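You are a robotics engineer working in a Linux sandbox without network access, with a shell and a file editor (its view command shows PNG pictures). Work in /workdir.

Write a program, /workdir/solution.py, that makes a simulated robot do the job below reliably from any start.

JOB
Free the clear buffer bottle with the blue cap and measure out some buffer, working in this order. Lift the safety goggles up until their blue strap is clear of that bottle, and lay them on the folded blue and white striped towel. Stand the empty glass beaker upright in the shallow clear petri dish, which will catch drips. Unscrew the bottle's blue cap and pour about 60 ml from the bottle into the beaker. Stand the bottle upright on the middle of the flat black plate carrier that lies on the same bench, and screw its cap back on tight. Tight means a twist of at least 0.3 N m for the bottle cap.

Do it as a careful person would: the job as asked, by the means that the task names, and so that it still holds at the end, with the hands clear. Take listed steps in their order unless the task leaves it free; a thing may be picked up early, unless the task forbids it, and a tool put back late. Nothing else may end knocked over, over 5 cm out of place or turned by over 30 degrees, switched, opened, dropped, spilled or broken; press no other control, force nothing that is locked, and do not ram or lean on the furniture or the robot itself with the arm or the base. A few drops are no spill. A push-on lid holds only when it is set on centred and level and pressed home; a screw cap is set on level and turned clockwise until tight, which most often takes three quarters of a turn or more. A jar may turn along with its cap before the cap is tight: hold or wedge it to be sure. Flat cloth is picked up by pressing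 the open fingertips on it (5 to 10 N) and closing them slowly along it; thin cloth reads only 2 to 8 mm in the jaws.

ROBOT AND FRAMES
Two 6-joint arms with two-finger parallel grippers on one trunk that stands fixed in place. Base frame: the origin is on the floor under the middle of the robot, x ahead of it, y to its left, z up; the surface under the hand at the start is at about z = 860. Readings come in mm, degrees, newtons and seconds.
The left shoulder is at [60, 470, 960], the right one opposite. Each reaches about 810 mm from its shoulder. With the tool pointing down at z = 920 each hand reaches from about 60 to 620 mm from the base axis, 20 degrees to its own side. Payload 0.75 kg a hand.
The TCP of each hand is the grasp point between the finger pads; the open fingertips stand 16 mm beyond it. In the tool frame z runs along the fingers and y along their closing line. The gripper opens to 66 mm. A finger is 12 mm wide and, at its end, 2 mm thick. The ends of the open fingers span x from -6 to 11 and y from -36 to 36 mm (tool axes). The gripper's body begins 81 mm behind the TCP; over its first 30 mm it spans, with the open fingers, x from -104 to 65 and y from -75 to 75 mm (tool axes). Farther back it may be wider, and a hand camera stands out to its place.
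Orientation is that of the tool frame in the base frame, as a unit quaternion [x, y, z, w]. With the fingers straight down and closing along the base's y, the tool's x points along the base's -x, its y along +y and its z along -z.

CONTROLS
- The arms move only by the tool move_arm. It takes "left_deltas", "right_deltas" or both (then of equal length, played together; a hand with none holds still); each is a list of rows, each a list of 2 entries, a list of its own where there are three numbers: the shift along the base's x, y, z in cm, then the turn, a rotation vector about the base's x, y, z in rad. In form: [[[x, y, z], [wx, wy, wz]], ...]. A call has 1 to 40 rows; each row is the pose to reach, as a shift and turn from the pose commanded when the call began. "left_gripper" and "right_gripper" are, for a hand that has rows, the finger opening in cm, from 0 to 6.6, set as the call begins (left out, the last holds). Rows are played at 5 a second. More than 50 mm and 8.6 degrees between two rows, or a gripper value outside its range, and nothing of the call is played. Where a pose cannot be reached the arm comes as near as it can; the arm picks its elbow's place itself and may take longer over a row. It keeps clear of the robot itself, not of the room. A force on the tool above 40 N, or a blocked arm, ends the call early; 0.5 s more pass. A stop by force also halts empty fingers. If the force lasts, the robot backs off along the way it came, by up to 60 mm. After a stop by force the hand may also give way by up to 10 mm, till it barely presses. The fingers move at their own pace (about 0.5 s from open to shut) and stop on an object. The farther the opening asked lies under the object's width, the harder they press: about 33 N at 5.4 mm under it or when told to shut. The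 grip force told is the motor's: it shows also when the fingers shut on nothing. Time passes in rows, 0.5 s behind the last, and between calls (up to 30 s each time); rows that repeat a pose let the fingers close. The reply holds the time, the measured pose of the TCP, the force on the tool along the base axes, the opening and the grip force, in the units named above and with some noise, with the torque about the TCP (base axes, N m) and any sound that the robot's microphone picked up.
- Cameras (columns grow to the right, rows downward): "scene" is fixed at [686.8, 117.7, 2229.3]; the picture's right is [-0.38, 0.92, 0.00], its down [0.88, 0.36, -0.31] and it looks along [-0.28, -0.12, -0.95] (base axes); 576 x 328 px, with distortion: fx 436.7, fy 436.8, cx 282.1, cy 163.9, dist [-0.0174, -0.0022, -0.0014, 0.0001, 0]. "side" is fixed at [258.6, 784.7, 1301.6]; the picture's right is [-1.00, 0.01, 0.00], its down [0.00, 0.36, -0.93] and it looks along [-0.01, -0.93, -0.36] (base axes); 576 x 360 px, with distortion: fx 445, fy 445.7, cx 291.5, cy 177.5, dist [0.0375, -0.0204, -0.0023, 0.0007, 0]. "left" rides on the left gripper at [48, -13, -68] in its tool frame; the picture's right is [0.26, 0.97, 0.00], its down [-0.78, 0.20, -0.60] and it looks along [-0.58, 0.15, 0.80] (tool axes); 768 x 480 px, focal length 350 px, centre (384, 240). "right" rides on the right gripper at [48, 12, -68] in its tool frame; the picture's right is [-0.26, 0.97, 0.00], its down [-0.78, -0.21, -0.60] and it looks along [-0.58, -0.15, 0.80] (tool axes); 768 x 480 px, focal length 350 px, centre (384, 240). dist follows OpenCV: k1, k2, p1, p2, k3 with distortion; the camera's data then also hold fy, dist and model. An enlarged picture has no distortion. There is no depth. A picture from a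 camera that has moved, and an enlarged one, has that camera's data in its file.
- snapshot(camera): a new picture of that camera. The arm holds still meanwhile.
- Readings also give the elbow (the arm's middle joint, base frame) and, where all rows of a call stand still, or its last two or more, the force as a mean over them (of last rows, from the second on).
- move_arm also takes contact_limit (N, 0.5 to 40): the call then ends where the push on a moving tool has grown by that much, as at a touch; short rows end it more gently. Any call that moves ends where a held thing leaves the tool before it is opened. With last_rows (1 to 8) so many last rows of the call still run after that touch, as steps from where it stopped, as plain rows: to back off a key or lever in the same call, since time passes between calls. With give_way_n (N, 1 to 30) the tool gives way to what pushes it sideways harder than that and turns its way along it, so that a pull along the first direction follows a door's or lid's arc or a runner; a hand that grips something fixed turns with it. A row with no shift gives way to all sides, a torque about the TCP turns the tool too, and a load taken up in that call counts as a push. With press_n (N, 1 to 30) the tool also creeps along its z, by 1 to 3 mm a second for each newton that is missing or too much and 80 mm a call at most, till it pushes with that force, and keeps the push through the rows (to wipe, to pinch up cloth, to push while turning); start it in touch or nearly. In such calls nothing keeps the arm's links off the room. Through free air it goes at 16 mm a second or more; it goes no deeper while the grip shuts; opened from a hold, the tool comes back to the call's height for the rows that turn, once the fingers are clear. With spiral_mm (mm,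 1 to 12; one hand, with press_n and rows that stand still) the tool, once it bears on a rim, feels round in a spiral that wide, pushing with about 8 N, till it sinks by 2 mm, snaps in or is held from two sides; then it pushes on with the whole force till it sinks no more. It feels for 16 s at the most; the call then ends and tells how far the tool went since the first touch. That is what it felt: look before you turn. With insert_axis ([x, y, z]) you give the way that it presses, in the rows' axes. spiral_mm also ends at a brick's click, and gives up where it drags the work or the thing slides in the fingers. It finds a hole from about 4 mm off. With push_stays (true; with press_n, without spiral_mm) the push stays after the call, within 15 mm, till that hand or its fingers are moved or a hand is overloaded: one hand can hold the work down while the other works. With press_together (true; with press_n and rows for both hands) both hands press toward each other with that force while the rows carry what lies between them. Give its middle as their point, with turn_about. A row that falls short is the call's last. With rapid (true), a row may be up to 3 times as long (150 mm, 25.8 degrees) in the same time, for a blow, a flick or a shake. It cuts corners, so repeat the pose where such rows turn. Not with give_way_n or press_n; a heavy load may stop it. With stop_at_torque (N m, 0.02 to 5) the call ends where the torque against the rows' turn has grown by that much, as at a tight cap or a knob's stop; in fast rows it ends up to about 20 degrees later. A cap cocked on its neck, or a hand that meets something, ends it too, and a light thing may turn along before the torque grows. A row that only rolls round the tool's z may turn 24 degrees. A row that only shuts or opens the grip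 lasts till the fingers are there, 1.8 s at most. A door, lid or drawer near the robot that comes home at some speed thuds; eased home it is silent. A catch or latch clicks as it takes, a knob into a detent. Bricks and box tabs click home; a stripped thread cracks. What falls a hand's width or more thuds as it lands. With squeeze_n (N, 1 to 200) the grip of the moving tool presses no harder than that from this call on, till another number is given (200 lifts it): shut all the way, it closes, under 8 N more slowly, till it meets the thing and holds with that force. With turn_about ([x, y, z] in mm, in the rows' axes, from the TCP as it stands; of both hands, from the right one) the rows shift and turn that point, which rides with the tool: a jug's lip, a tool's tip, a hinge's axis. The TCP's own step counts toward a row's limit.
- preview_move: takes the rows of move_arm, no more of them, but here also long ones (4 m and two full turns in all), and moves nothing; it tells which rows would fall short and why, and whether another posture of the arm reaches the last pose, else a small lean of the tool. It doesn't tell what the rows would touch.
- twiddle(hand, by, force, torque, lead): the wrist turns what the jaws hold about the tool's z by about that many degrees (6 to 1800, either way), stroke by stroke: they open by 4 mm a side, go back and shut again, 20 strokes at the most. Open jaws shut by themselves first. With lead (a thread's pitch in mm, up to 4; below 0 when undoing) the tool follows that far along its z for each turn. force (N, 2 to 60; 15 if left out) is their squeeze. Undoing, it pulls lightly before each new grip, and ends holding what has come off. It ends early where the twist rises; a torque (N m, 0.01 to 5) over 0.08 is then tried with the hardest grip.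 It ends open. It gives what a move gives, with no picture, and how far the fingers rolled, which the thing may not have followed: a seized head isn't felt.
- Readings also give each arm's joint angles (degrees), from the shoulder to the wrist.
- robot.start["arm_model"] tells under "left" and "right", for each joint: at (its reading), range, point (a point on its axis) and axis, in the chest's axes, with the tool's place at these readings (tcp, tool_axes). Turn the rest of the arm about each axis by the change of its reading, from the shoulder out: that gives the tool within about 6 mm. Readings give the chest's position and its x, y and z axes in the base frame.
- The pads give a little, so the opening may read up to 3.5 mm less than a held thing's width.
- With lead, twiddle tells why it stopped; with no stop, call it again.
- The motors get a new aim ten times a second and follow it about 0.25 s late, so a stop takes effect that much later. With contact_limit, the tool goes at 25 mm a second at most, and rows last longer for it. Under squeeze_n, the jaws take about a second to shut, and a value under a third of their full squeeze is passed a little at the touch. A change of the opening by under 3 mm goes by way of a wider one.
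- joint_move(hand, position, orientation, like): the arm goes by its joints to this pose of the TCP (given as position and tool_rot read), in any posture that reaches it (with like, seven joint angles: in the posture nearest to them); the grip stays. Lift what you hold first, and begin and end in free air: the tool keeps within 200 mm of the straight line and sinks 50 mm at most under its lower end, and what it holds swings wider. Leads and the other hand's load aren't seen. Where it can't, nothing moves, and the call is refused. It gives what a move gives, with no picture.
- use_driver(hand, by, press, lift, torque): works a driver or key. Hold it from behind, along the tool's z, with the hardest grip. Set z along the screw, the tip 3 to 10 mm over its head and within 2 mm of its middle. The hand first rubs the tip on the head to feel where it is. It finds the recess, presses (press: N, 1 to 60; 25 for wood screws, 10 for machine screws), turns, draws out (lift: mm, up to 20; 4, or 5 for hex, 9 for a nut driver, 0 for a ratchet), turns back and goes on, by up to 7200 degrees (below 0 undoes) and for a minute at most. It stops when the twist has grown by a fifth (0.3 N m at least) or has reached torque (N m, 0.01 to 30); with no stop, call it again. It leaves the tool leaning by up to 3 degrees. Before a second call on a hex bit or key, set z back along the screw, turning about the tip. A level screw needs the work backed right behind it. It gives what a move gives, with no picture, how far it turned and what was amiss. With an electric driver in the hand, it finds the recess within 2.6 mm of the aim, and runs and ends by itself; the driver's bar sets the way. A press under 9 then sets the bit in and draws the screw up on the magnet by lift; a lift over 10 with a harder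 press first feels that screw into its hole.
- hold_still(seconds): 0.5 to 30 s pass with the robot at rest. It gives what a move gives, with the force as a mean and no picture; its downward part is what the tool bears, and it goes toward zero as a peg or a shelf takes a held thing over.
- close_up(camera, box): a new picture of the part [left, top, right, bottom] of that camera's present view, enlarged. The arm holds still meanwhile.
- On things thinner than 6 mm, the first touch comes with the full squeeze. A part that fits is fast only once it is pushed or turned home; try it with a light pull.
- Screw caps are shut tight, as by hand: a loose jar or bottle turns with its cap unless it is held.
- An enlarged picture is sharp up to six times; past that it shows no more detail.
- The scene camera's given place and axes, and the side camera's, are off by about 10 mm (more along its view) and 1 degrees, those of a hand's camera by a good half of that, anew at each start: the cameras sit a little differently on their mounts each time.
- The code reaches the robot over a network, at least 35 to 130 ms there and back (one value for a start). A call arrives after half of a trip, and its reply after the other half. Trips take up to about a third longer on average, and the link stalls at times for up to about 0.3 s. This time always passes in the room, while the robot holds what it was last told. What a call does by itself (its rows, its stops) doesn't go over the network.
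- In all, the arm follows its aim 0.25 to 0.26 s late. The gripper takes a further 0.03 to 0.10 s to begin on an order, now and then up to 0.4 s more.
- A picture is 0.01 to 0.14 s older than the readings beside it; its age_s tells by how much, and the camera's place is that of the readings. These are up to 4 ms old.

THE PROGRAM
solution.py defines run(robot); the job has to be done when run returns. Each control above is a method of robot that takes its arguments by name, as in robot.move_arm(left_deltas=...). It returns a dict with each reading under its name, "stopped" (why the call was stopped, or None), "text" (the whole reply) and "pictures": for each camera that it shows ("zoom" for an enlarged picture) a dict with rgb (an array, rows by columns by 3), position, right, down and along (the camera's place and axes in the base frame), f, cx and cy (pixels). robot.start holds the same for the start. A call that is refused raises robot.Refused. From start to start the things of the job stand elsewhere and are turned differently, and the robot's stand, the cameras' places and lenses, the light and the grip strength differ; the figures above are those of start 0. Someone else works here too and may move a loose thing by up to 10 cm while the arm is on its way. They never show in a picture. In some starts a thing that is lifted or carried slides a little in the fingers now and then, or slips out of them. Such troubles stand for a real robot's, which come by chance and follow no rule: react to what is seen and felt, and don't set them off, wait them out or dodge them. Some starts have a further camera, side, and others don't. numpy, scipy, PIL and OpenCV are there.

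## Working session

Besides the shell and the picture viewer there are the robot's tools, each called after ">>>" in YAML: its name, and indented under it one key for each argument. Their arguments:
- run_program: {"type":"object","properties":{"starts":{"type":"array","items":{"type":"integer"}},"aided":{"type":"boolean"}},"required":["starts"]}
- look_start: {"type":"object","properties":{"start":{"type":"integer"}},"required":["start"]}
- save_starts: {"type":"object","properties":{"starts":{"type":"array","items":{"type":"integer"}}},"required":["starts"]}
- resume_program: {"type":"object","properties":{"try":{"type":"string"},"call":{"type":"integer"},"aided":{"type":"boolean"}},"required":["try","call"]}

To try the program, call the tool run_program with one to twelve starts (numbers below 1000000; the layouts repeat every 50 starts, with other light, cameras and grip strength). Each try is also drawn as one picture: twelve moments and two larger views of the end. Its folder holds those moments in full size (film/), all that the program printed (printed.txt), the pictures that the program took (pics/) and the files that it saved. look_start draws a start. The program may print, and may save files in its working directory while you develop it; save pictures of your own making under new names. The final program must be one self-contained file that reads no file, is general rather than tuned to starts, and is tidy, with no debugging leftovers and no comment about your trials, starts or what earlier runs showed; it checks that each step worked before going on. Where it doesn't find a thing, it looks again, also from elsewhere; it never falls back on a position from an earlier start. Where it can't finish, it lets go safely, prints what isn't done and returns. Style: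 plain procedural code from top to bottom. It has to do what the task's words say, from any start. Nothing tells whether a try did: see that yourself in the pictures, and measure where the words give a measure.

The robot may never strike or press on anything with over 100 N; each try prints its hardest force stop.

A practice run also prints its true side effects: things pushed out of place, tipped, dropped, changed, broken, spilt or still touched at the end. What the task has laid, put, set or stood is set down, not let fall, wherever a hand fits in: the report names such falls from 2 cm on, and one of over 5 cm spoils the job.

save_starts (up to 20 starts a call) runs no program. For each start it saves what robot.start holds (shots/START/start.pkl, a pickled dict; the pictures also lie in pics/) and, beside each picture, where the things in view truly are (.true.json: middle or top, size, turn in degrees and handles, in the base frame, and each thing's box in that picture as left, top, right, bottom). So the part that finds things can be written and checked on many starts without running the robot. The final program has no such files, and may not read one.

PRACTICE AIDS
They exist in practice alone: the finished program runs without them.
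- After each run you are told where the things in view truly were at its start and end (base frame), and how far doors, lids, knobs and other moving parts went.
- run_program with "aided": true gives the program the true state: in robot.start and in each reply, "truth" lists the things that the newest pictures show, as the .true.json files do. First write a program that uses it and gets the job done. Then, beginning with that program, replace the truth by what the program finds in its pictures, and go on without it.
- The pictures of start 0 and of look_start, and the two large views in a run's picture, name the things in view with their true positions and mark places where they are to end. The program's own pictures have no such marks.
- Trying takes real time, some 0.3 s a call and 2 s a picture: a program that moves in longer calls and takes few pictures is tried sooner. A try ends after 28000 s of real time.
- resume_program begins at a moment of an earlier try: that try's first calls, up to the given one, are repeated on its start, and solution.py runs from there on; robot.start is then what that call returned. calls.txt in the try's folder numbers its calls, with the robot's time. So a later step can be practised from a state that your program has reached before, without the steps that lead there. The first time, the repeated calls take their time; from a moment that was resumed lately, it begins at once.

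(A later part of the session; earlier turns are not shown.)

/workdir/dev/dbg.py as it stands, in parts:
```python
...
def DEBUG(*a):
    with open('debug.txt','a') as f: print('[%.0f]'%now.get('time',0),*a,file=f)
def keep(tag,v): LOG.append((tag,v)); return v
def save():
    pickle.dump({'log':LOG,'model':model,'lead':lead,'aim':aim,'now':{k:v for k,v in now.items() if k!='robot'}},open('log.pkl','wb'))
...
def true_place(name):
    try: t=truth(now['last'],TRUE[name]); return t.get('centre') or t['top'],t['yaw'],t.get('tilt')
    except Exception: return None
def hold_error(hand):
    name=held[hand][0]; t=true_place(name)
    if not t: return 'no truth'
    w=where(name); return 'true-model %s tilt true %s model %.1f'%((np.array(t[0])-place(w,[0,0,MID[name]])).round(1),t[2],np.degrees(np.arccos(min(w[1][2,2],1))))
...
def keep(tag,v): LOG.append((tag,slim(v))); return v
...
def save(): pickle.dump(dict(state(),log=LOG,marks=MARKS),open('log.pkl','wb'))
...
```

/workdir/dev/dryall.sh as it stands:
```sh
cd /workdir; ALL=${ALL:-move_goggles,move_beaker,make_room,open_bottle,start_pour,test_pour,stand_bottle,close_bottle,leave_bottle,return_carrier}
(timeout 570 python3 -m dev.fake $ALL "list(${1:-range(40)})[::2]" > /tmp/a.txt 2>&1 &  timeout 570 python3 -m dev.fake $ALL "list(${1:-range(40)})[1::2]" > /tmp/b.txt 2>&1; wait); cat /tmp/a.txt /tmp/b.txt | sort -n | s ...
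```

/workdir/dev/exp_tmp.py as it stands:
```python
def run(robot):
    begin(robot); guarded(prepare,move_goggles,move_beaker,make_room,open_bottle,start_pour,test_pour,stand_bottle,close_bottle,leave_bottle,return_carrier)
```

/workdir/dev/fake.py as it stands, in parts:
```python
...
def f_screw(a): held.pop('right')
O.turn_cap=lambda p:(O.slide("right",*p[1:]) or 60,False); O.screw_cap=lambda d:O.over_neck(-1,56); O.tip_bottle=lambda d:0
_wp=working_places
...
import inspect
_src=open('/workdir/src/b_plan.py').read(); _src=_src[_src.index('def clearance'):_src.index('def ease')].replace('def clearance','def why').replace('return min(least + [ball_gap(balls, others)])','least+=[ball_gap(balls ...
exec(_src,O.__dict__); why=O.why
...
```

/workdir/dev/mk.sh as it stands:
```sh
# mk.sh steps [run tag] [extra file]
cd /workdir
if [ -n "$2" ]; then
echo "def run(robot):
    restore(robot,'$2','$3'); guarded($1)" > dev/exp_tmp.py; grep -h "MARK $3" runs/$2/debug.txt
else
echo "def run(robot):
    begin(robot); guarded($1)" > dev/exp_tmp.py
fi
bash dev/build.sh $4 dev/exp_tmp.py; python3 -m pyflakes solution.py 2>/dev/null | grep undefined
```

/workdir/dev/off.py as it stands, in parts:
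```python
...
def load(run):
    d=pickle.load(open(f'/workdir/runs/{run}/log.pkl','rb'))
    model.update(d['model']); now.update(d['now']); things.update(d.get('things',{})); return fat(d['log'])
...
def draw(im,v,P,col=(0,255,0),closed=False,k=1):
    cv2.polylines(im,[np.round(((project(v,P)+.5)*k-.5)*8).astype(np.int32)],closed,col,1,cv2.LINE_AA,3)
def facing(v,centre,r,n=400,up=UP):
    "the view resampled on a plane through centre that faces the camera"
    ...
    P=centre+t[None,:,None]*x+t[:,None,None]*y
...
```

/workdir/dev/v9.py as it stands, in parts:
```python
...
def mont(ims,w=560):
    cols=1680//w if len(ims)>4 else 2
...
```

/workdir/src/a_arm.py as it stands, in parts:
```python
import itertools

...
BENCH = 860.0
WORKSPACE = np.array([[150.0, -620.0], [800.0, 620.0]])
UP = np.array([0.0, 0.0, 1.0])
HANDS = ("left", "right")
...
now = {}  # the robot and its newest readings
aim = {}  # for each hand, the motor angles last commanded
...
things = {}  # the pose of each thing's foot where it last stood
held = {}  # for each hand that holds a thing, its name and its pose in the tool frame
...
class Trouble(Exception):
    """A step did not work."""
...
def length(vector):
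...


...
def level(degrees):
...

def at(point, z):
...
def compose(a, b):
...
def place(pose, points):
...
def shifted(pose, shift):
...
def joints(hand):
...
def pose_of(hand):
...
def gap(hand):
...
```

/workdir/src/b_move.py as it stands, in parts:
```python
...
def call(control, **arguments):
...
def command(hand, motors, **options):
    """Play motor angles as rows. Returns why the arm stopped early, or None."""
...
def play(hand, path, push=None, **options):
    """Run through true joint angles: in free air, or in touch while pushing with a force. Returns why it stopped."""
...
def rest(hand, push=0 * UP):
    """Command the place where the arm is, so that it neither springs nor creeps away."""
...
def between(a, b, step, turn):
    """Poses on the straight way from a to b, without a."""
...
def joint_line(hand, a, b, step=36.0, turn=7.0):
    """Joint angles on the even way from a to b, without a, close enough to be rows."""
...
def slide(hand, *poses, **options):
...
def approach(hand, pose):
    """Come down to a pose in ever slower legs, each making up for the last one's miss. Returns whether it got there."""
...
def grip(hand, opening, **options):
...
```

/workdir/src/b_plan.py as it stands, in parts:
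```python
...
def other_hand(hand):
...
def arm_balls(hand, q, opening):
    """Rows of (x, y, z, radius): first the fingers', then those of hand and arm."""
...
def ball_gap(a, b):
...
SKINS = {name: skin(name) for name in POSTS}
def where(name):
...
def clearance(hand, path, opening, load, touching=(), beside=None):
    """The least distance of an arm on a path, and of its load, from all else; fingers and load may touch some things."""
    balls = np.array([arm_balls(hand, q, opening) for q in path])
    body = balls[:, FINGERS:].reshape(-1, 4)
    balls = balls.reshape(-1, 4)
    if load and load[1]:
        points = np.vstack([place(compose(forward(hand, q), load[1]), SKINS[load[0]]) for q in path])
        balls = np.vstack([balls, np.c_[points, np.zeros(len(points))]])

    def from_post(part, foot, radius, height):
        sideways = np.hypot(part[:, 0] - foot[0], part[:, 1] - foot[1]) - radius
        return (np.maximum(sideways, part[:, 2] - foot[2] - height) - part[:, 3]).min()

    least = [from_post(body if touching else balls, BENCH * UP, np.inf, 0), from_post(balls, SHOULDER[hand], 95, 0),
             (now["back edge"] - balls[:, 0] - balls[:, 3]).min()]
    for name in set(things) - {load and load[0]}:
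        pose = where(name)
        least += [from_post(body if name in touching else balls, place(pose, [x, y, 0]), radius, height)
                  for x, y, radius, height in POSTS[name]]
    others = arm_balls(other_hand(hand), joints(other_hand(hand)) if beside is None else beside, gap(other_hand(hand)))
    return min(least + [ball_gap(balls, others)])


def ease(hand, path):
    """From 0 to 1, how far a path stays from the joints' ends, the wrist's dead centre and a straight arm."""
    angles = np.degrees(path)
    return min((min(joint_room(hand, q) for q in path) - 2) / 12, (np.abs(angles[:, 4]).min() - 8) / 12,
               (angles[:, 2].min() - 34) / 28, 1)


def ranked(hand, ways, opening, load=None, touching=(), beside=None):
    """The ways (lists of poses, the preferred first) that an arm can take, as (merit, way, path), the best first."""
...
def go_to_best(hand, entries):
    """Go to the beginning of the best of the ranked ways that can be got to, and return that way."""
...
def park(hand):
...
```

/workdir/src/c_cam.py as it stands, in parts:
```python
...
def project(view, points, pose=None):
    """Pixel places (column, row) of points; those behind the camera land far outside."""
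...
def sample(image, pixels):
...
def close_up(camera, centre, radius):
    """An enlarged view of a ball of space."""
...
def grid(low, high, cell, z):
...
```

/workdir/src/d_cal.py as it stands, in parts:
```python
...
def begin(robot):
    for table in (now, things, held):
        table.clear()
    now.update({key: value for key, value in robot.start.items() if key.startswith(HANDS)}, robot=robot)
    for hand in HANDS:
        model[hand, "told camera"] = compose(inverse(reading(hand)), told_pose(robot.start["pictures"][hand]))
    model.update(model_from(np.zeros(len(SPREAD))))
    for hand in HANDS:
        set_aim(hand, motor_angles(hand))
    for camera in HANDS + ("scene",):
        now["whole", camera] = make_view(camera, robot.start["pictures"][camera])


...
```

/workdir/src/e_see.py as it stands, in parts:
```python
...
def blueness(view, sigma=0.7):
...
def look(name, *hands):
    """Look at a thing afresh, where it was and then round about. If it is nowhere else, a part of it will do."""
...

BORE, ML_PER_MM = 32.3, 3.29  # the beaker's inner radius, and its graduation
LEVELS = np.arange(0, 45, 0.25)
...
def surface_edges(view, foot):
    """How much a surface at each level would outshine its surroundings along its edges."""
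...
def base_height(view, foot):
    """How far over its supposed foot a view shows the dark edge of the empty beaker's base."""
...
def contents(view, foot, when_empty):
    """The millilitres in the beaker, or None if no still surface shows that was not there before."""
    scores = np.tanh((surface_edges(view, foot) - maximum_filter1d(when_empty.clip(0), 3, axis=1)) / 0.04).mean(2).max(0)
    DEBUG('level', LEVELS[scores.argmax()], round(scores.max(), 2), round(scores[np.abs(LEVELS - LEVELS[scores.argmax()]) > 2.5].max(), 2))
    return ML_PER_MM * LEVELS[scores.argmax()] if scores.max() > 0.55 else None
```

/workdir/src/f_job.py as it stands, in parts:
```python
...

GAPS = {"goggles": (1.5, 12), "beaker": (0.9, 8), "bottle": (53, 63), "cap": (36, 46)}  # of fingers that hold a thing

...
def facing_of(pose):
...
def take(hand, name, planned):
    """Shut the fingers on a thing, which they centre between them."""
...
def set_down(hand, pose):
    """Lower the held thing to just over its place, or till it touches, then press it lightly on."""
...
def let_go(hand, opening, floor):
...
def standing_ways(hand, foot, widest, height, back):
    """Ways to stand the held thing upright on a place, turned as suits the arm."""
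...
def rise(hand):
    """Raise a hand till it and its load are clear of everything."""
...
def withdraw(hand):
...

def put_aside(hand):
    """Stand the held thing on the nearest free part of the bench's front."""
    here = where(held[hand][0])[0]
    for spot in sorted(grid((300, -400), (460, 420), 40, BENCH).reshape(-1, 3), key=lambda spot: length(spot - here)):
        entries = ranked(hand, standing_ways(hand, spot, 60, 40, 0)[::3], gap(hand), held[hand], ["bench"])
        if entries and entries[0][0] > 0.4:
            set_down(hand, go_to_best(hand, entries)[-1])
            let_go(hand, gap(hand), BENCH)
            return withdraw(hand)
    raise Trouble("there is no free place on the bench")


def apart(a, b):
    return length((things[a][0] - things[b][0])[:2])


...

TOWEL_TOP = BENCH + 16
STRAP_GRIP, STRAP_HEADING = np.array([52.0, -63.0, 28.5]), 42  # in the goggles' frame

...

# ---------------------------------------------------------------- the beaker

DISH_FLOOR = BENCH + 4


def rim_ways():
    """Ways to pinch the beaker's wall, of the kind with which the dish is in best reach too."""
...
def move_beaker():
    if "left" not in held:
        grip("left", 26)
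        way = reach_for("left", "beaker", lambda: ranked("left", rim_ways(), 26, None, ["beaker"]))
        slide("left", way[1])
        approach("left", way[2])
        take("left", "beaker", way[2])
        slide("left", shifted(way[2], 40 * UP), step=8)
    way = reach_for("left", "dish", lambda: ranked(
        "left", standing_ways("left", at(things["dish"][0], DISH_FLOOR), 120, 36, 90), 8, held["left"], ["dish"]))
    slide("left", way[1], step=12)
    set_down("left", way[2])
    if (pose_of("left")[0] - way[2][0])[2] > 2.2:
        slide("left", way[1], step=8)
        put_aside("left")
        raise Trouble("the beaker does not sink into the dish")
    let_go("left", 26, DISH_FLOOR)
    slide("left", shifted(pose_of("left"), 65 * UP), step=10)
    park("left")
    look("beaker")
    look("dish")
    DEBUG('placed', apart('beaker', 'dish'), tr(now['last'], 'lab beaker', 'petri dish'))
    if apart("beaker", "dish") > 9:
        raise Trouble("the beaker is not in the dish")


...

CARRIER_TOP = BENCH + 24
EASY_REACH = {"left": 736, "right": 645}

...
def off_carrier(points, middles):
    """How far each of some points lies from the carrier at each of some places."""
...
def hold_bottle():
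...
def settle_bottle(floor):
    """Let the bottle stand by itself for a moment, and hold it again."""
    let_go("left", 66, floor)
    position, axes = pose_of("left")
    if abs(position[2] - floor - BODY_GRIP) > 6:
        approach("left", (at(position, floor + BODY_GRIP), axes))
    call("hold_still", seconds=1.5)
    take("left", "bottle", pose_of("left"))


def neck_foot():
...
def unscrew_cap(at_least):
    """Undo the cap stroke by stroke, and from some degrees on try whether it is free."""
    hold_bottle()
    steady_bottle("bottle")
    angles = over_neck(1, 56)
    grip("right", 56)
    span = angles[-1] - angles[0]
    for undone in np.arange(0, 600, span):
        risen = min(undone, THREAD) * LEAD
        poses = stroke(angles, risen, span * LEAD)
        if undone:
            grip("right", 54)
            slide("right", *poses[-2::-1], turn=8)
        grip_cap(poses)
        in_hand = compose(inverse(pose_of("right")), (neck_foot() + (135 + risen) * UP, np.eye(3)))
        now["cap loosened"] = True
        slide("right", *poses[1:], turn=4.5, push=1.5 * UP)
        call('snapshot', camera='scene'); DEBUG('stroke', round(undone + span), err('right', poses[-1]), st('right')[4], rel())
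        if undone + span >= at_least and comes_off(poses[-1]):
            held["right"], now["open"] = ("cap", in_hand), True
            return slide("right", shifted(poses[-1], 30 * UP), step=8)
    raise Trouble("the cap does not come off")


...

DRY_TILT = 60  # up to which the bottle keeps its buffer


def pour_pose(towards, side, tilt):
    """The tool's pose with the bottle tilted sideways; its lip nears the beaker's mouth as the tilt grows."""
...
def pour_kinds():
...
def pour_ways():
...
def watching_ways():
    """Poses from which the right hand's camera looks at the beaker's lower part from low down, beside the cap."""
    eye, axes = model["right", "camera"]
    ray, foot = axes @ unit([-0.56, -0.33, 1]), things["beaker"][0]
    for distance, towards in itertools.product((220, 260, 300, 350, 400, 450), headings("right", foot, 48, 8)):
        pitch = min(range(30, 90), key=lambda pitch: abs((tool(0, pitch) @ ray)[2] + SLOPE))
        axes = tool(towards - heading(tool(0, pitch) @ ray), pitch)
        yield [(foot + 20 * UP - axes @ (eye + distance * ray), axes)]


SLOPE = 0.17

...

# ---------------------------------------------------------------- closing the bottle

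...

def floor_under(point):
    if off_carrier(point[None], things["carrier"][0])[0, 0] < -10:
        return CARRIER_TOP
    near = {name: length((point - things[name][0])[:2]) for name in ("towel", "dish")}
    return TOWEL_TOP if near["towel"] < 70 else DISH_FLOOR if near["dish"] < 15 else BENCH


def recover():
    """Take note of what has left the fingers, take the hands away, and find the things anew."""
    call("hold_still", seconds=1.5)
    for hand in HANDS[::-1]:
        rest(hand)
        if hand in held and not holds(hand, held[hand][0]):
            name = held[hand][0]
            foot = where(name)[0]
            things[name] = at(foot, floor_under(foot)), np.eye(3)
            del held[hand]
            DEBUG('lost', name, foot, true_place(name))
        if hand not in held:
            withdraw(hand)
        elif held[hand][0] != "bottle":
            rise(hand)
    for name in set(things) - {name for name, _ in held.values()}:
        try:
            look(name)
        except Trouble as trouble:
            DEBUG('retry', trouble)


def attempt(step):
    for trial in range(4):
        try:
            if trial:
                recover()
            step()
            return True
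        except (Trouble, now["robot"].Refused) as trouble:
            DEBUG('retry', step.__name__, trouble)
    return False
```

```bash
cd /workdir && sed -i 's/if scores.max() > 0.55 else None/if scores.max() > 0.45 else None/' src/e_see.py && python3 - <<'E'
from dev.ed import Ed
e=Ed('src/f_job.py')
e.rep('''DRY_TILT = 60  # up to which the bottle keeps its buffer
''','''WANTED = 60  # ml
DRY_TILT, FULL_TILT = 60, 93  # between which the buffer begins to run and the pouring is given up
ML_PER_DEGREE = 12  # about, once it runs
''')
e.rep("+ SLOPE))","+ 0.38))")
e.between('SLOPE = 0.17','# ---------------------------------------------------------------- closing','''def tilt_over_beaker():
    """Hold the bottle over the beaker, tilted as far as it keeps its buffer, and see that its lip is in place."""
    hold_bottle()
    look("beaker")
    rise("left")
    ways = pour_ways()
    way = go_to_best("left", ranked("left", ways, gap("left"), held["left"], ["beaker"]))
    now["pouring"] = pour_kinds()[[other is way for other in ways].index(True)]
    DEBUG('pour', now['pouring'], hold_error('left'))
    slide("left", *way[1:3])
    slide("left", way[3], step=6, turn=3)
    keep('lip', (close_up("scene", place(where("bottle"), 132 * UP), 60), pose_of("left"), held["left"][1], things["beaker"])); DEBUG('lip', hold_error('left'))
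    rest("left")


def tip_bottle(degrees):
    """Tilt the bottle further by the wrist's last joint alone."""
    turn = np.radians([0, 0, 0, 0, 0, -now["pouring"][1] * degrees])
    if command("left", [aim["left"] + turn * part for part in np.linspace(0, 1, int(abs(degrees) / 3) + 2)[1:]]):
        raise Trouble("the left arm was stopped as it poured")


def right_bottle():
    """Bring the bottle upright again if it is tilted over the beaker."""
    if "pouring" in now:
        slide("left", pour_pose(*now["pouring"], DRY_TILT), turn=3)
        park("right")
        slide("left", *[pour_pose(*now["pouring"], tilt) for tilt in (40, 20, 0)])
        del now["pouring"]


def view_of_beaker():
    call("hold_still", seconds=2.5)
    return keep('pour', close_up("right", things["beaker"][0] + 22 * UP, 45))


def pour_buffer():
    """Dip the bottle again and again, a little further each time, and read the beaker's level in between."""
    tilt_over_beaker()
    go_to_best("right", ranked("right", watching_ways(), gap("right"), held["right"]))
    rest("right")
    now['beaker at pour'] = things['beaker'][0]; DEBUG('watch', where('cap')[0] - things['beaker'][0], facing_of(pose_of('right')))
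    view = view_of_beaker()
    if "empty beaker" not in now:
        height = base_height(view, things["beaker"][0])
        now["empty beaker"] = height, surface_edges(view, things["beaker"][0] + height * UP)
    height, when_empty = now["empty beaker"]
    foot = things["beaker"][0] + height * UP
    poured, tilt, deepest = contents(view, foot, when_empty) or 0, DRY_TILT, DRY_TILT + 9
    while poured < WANTED - 2.5:
        further = np.clip(0.7 * (WANTED - poured) / ML_PER_DEGREE, 0.25, 2.5)
        deepest += further
        if deepest > FULL_TILT:
            raise Trouble("the beaker does not fill")
        tip_bottle(deepest - tilt)
        call("hold_still", seconds=3.5)
        tilt = deepest - 6
        tip_bottle(tilt - deepest)
        seen = contents(view_of_beaker(), foot, when_empty)
        poured = seen or (poured and poured + further * ML_PER_DEGREE)
        DEBUG('dip', round(deepest, 2), seen, poured, np.degrees(joints('left')[5]).round(1))
    right_bottle()


''')
e.rep('''    call("hold_still", seconds=1.5)
    for hand in HANDS[::-1]:
        rest(hand)
''','''    right_bottle()
    call("hold_still", seconds=1.5)
    for hand in HANDS[::-1]:
        rest(hand)
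''')
e.save()
e=Ed('src/b_plan.py')
e.between('''    others = arm_balls(other''','def ease','''    other = other_hand(hand)
    others = arm_balls(other, joints(other) if beside is None else beside, gap(other))
    if other in held and held[other][0] not in {load and load[0], *touching}:
        points = place(where(held[other][0]), SKINS[held[other][0]])
        others = np.vstack([others, np.c_[points, np.zeros(len(points))]])
    return min(least + [ball_gap(balls, others)])


''').save()
E
cat > dev/exp18.py <<'E'
def dump():
    now['open']=True
    put_aside('left')
    grip("left", 26)
    way = go_to_best("left", ranked("left", rim_ways(), 26, None, ["beaker"]))
    slide("left", way[1]); approach("left", way[2]); take("left", "beaker", way[2])
    slide("left", shifted(way[2], 90 * UP), step=8)
    slide("left", shifted(way[2], np.array([-100,0,110.])), step=8)
    q=joints('left'); g=q.copy(); g[4]-=np.radians(135); g[3]=0
    play('left',joint_line('left',q,g,20,3)); call('hold_still',seconds=10); call('snapshot',camera='scene'); DEBUG('dumped',true_place('beaker'))
E
bash dev/mk.sh pour_buffer,dump 040_start85 open_bottle dev/exp18.py; grep -n "leaving_room" -A14 src/f_job.py | sed -n 1,16p
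```

```text
[357] MARK open_bottle call 195
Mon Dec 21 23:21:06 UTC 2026
333:def leaving_room(entries, foot):
334-    """The left hand's ways to a place for the bottle, ranked anew by the room that they leave for work on the cap."""
335-    strokes = [(merit, np.vstack([arm_balls("right", q, 56)[FINGERS:] for q in path]))
336-               for merit, _, path in ranked("right", stroke_ways(foot, 1), 56, ("bottle", None), ["bottle"], parked("left"))]
337-
338-    def room(path):
339-        own = arm_balls("left", path[-1], 60)
340-        return max([0] + [min(merit, ball_gap(own, balls) / 30) for merit, balls in strokes])
341-
342-    return sorted([(merit * room(path), way, path) for merit, way, path in entries], key=lambda entry: -entry[0])
343-
344-
345-def body_ways(foot):
346-    """Ways to bring the left fingers round the bottle's neck and down its body."""
347-    for towards in headings("left", foot, 60, 6):
--
```

>>> resume_program:
  try: "040_start85"
  call: 195
  aided: true

```text
start 85: the program ran to its end; ended at 547 s after 82 calls; force stops 0; side effects: beaker tipped; spilled 58 ml or g; bench carrier was pushed out of place; buffer/cap is still touched; beaker is still touched; something was spilt; picture: runs/041_start85/film.png
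truly, at the start (base frame, mm): safety goggles middle [465.0, -50.0, 897.0], turned -90.0 degrees; blotting towel top [404.0, -312.0, 876.0], turned -140.0 degrees; lab beaker middle [388.0, 94.0, 907.0], turned -5.0 degrees; petri dish top [511.0, 107.0, 864.0], turned 31.0 degrees; buffer bottle middle [475.0, -50.0, 934.0], turned -90.0 degrees; bench carrier top [653.0, -260.0, 884.0], turned -129.0 degrees; bottle cap middle [475.0, -50.0, 1003.0], turned -90.0 degrees; blotting towel middle [404.0, -312.0, 868.0], turned -140.0 degrees; petri dish middle [511.0, 107.0, 867.0], turned 31.0 degrees
truly, at the end (base frame, mm): safety goggles middle [411.0, -298.0, 914.0], turned -85.0 degrees; blotting towel top [404.0, -312.0, 876.0], turned -140.0 degrees; lab beaker middle [436.0, 74.0, 1457.0], turned 78.0 degrees; petri dish top [514.0, 98.0, 864.0], turned 38.0 degrees; buffer bottle middle [427.0, 199.0, 934.0], turned -88.0 degrees; bench carrier top [518.0, -122.0, 884.0], turned -128.0 degrees; bottle cap middle [146.0, -644.0, 1155.0], turned 16.0 degrees
truly, parts that move: bench plate reader open key slides from 0 (shut) to 3 (open) mm: -0 at the start, -0 to -0 on the way, -0 at the end; bench plate reader read key slides from 0 (shut) to 3 (open) mm: -0 at the start, -0 to -0 on the way, -0 at the end; bench plate reader tray slides from 0 (shut) to 190 (open) mm: 0 at the start, 0 to 0 on the way, 0 at the end; incubator door turns from 0 (shut) to 115 (open) degrees: 0 at the start, 0 to 0 on the way, 0 at the end; barcode scan key slides from 0 (shut) to 3 (open) mm: -0 at the start, -0 to -0 on the way, -0 at the end; dispenser wash key slides from 0 (shut) to 3 (open) mm: -0 at the start, -0 to -0 on the way, -0 at the end; dispenser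 fill key slides from 0 (shut) to 3 (open) mm: -0 at the start, -0 to -0 on the way, -0 at the end
```

```bash
cd /workdir && cut -c1-150 runs/041_start85/debug.txt | grep -v locate; python3 - <<'E'
from dev.v9 import *
L=load('041_start85'); P=[v for t,v in L if t=='pour']; lip=[v for t,v in L if t=='lip'][0]; foot=now['beaker at pour']
im=bgr(lip[0]); pose=compose(lip[1],lip[2])
for z in (131.5,148): draw(im,lip[0],place(pose,[20.8*level(a)+z*UP for a in range(0,361,10)]))
print(im.shape)
mont([im,bgr(lip[0])]+[bgr(facing(v,foot+22*UP,48,560),.8)[130:466] for v in P[-4:]],560)
E
```

```text
[365] pour (-38.87751827548052, -1) true-model [ 7.5 -2.7  0.1] tilt true 1 model 0.7
[370] lip true-model [ 7.9 -1.3  0.3] tilt true 60 model 60.2
[384] watch [-107.56  -75.87   74.04] 86.2202235493088
[387] base 0.5 0.5814251
[387] level 5.25 -0.21 -0.25
[397] level 5.75 -0.14 -0.19
[397] dip 71.5 None 0 67.5
[407] level 12.5 -0.15 -0.15
[407] dip 74.0 None 0 70.2
[417] level 5.75 -0.15 -0.16
[417] dip 76.5 None 0 72.4
[427] level 7.25 -0.06 -0.13
[427] dip 79.0 None 0 74.9
[437] level 6.75 0.79 0.08
[437] dip 81.5 22.2075 22.2075 77.5
[447] level 16.25 0.9 0.06
[447] dip 83.7 53.4625 53.4625 79.4
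[457] level 18.0 0.82 0.11
[457] dip 84.09 59.22 59.22 80.2
[474] cpu 2.4
[474] MARK pour_buffer call 248
[476] SLID bottle [ 2.  1. -4.] tilt off 3 z 983.0 gap 58.2
[482] over [-0.7  0.1  2.7  0.2 -0.   0. ] true-model [ 3.7  0.9 -0.7] tilt true 3 model 0.2
[484] down [-0.3  0.1  2.  -0.3 -0.1 -0.2] true-model [ 4.3  0.8 -1. ] tilt true 3 model 0.3
[519] take beaker 3.4 [-1.1 -1.  -2.2 -0.2  0.1 -0.1] true-model [ 6.9 -7.   2.5] tilt true 6 model 0.0
[535] SLID beaker [ 9. -0.  3.] tilt off 1 z 1410.0 gap 2.8
[547] dumped ([436.0, 74.0, 1457.0], 78.0, 136)
[547] cpu 1.0
[547] MARK dump call 277
(326, 576, 3)
```

View /tmp/m.png

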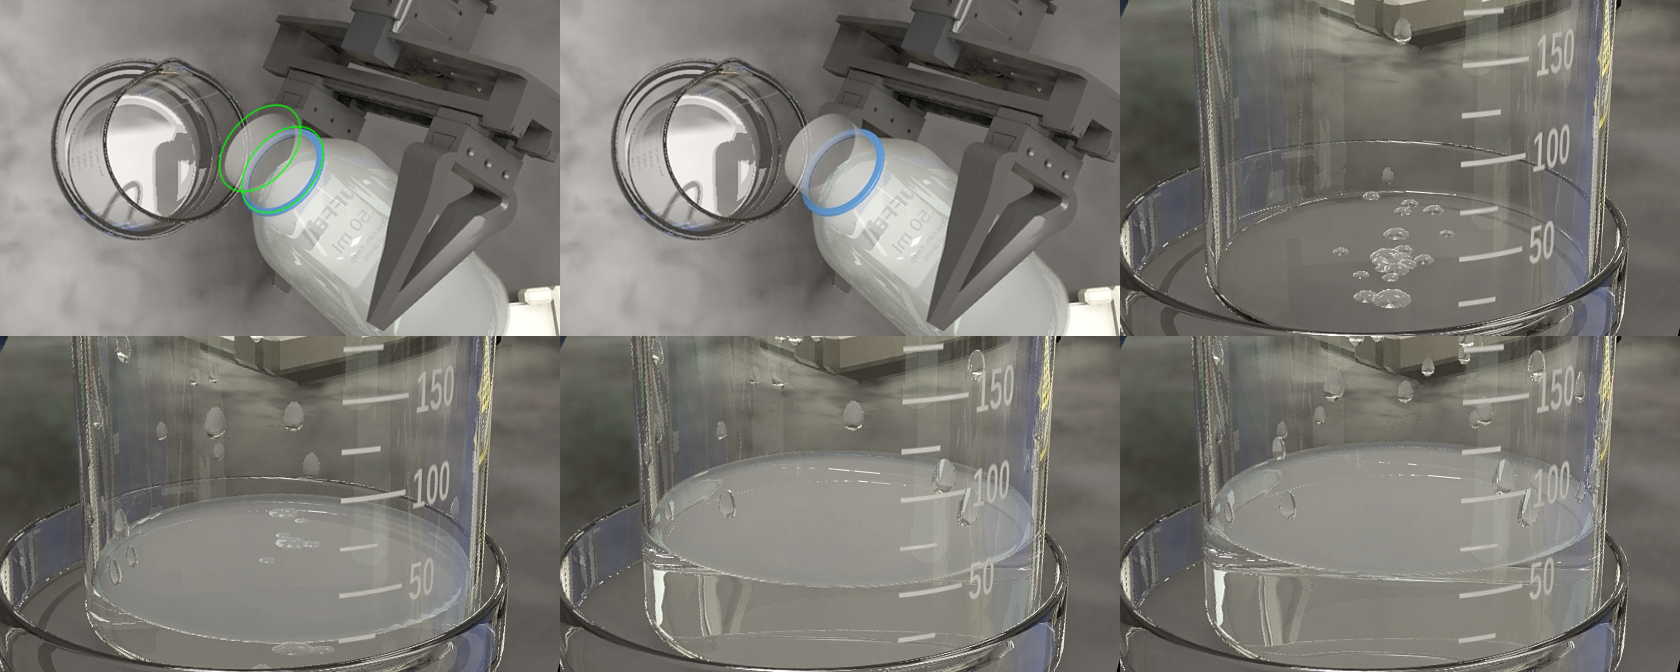

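```bash
cd /workdir && python3 - <<'E'
from dev.ed import Ed
import re
e=Ed('src/e_see.py')
e.rep('''BORE, ML_PER_MM''','''def collar_shift(view, tool_pose, hold):
    """How far the held bottle's blue collar has slid between the fingers, if it is to be seen."""
    shifts = grid((-36, -36), (36, 36), 1, 0).reshape(-1, 3) @ tool_pose[1][:, [0, 2, 1]].T
    blue = np.clip(blueness(view, 1.5) / 0.5, 0, 1)
    rings = (place(compose(tool_pose, hold), [131 * UP + radius * level(turn) for turn in range(0, 360, 10)])
             for radius in (19.5, 12))
    on, within = (sample(blue, project(view, shifts[:, None] + points)).mean(1) for points in rings)
    DEBUG('collar', shifts[(on - within).argmax()], (on - within).max())
    return shifts[(on - within).argmax()] * ((on - within).max() > 0.35)


BORE, ML_PER_MM''').save()
e=Ed('src/f_job.py')
e.between("    keep('lip'",'''    rest("left")''','''    view = close_up("scene", place(where("bottle"), 131 * UP), 60)
    keep('lip', (view, pose_of("left"), held["left"][1], things["beaker"])); DEBUG('lip', hold_error('left'))
    slide("left", shifted(way[3], -at(collar_shift(view, pose_of("left"), held["left"][1]), 0)), step=4)
''')
e.rep('''    return keep('pour', close_up("right", things["beaker"][0] + 22 * UP, 45))''','''    view = close_up("right", things["beaker"][0] + 22 * UP, 45)
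    keep('pour', view)
    return view''')
e.s=e.s.replace("call('snapshot', camera='scene'); ","")
e.between('def put_aside(','def apart(','''def floor_under(point):
    if off_carrier(point[None], things["carrier"][0]).min() < -10:
        return CARRIER_TOP
    near = {name: length((point - things[name][0])[:2]) for name in ("towel", "dish")}
    return TOWEL_TOP if near["towel"] < 70 else DISH_FLOOR if near["dish"] < 15 else BENCH


def stand_aside(hand):
    """Stand the held thing on the nearest free part of the bench's front."""
    here = where(held[hand][0])[0]
    rise(hand)
    for spot in sorted(grid((300, -400), (460, 420), 40, BENCH).reshape(-1, 3), key=lambda spot: length(spot - here)):
        entries = ranked(hand, standing_ways(hand, spot, 60, 40, 0)[::3], gap(hand), held[hand], ["bench"])
        if entries and entries[0][0] > 0.4:
            return set_down(hand, go_to_best(hand, entries)[-1])
    raise Trouble("there is no free place on the bench")


def free_hand(hand):
    """Leave what a hand holds where it stands, or else on a free place, and take the hand away."""
    if hand in held:
        foot = where(held[hand][0])[0]
        if foot[2] > floor_under(foot) + 4:
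            stand_aside(hand)
        let_go(hand, gap(hand), floor_under(where(held[hand][0])[0]))
    withdraw(hand)


''')
e.s=e.s.replace('put_aside("left")','free_hand("left")')
e.between('def floor_under(point):\n    if off_carrier(point[None], things["carrier"][0])[0, 0]','def recover','')
e.rep('''TOWEL_TOP = BENCH + 16
''','').rep('''DISH_FLOOR = BENCH + 4


''','').rep('''CARRIER_TOP = BENCH + 24
''','').rep('''GAPS = {''','''TOWEL_TOP, DISH_FLOOR, CARRIER_TOP = BENCH + 16, BENCH + 4, BENCH + 24
GAPS = {''')
e.rep('''# ---------------------------------------------------------------- the beaker

def''','''# ---------------------------------------------------------------- the beaker

def''')
e.between('''    for name in set(things) - {name for''',None,'''    for name in set(things) - {name for name, _ in held.values()}:
        with contextlib.suppress(Trouble):
            look(name)


def attempt(step, *arguments):
    """Do a step, and after trouble begin it again. Returns whether it has worked."""
    for trial in range(4):
        try:
            if trial:
                recover()
            step(*arguments)
            return True
        except Exception as trouble:
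            print(f"{step.__name__}: {trouble}")
            DEBUG('retry', step.__name__, trouble, '' if isinstance(trouble, Trouble) else __import__('traceback').format_exc()[-600:])
    return False


STEPS = [(prepare, "find the things"),
         (move_goggles, "lay the goggles on the towel"),
         (move_beaker, "stand the beaker in the dish"),
         (make_room, "bring bottle and carrier into both hands' reach"),
         (open_bottle, "unscrew the cap"),
         (pour_buffer, f"pour {WANTED} ml into the beaker"),
         (stand_bottle, "stand the bottle on the carrier"),
         (close_bottle, "screw the cap on tight"),
         (leave_bottle, "leave the bottle on the carrier's middle"),
         (return_carrier, "draw the carrier back to its place")]


def run(robot):
    begin(robot)
    for number, (step, _) in enumerate(STEPS):
        if not attempt(step):
            for hand in HANDS[::-1]:
                attempt(free_hand, hand)
            print("Not done: " + "; ".join(words for _, words in STEPS[number:]) + ".")
            return
''')
e.rep('''    right_bottle()


# ----''','''    print(f"The beaker holds about {poured:.0f} ml.")
    right_bottle()


# ----''')
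e.save()
Ed('src/a_arm.py').rep("import itertools","import contextlib\nimport itertools").save()
Ed('src/d_cal.py').rep('''robot=robot)
''','''robot=robot)
    now["back edge"] = WORKSPACE[1, 0]
''').save()
Ed('dev/fake.py').rep("O.tip_bottle=lambda d:0","O.tip_bottle=lambda d:0; O.collar_shift=lambda *a:0*UP; O.base_height=lambda *a:0; O.surface_edges=lambda *a:0; O.contents=lambda *a:60; O.print=lambda *a:0").save()
E
sed -i 's/start_pour,test_pour/pour_buffer/' dev/dryall.sh; cat dev/build.sh; python3 - <<'E'
from dev.off import *
import dev.off as O
O.DEBUG=print
L=load('041_start85'); lip=[v for t,v in L if t=='lip'][0]
collar_shift(*lip[:3]); collar_shift(lip[0],lip[1],shifted(lip[2],np.array([-20,0,9.])))
E
bash dev/dryall.sh | awk '{print substr($0,1,175)}' | grep -E "TROUBLE|Error|Trace| \.[0-2][0-9]" 
```

```text
cd /workdir; cat src/*.py dev/dbg.py "$@" > solution.py; python3 -m py_compile solution.py; date
collar [ 1.27  0.26 -0.57] 0.77660733
collar [ 1.8  20.19 -9.7 ] 0.77660733
1 7s 340s spot [-15   0] goal [-72 -12]|bott .80|make .76|carr .28 e.8|over .50 e.8|tilt .83 e.9|pour .86|carr .59|over .45 e.6|over .36 e.6|carr .75 e.8
4 8s 346s spot [-75  30] goal [-120  204]|bott .78|make .74|carr .73 e.8|over .44 e.7|tilt .83|pour .82 e.9|carr .59|over .47 e.7|over .37 e.7|carr .17 e.5
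9 11s 316s  goal [-12 156]|bott .85|carr .95|over .52 e.9|tilt .83|pour 1.00|carr .42 e.7|over .22 e.3|over .11 e.3|carr .89
31 7s 297s  goal [-36  84]|bott 1.00|carr 1.00|over .66 e.7|tilt .83|pour 1.00|carr .45 e.7|over .35 e.5|over .26 e.5|carr .96
35 8s 327s spot [-60  30] goal [-120  168]|bott .81 e.9|make .92|carr .90|over .61 e.9|tilt .83|pour 1.00|carr .44 e.7|over .29 e.5|over .11 e.5|carr .88
```

```bash
cd /workdir && bash dev/mk.sh "*[s for s,_ in STEPS]"; tail -3 solution.py
```

```text
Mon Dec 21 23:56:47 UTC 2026
    return r
def run(robot):
    begin(robot); guarded(*[s for s,_ in STEPS])
```

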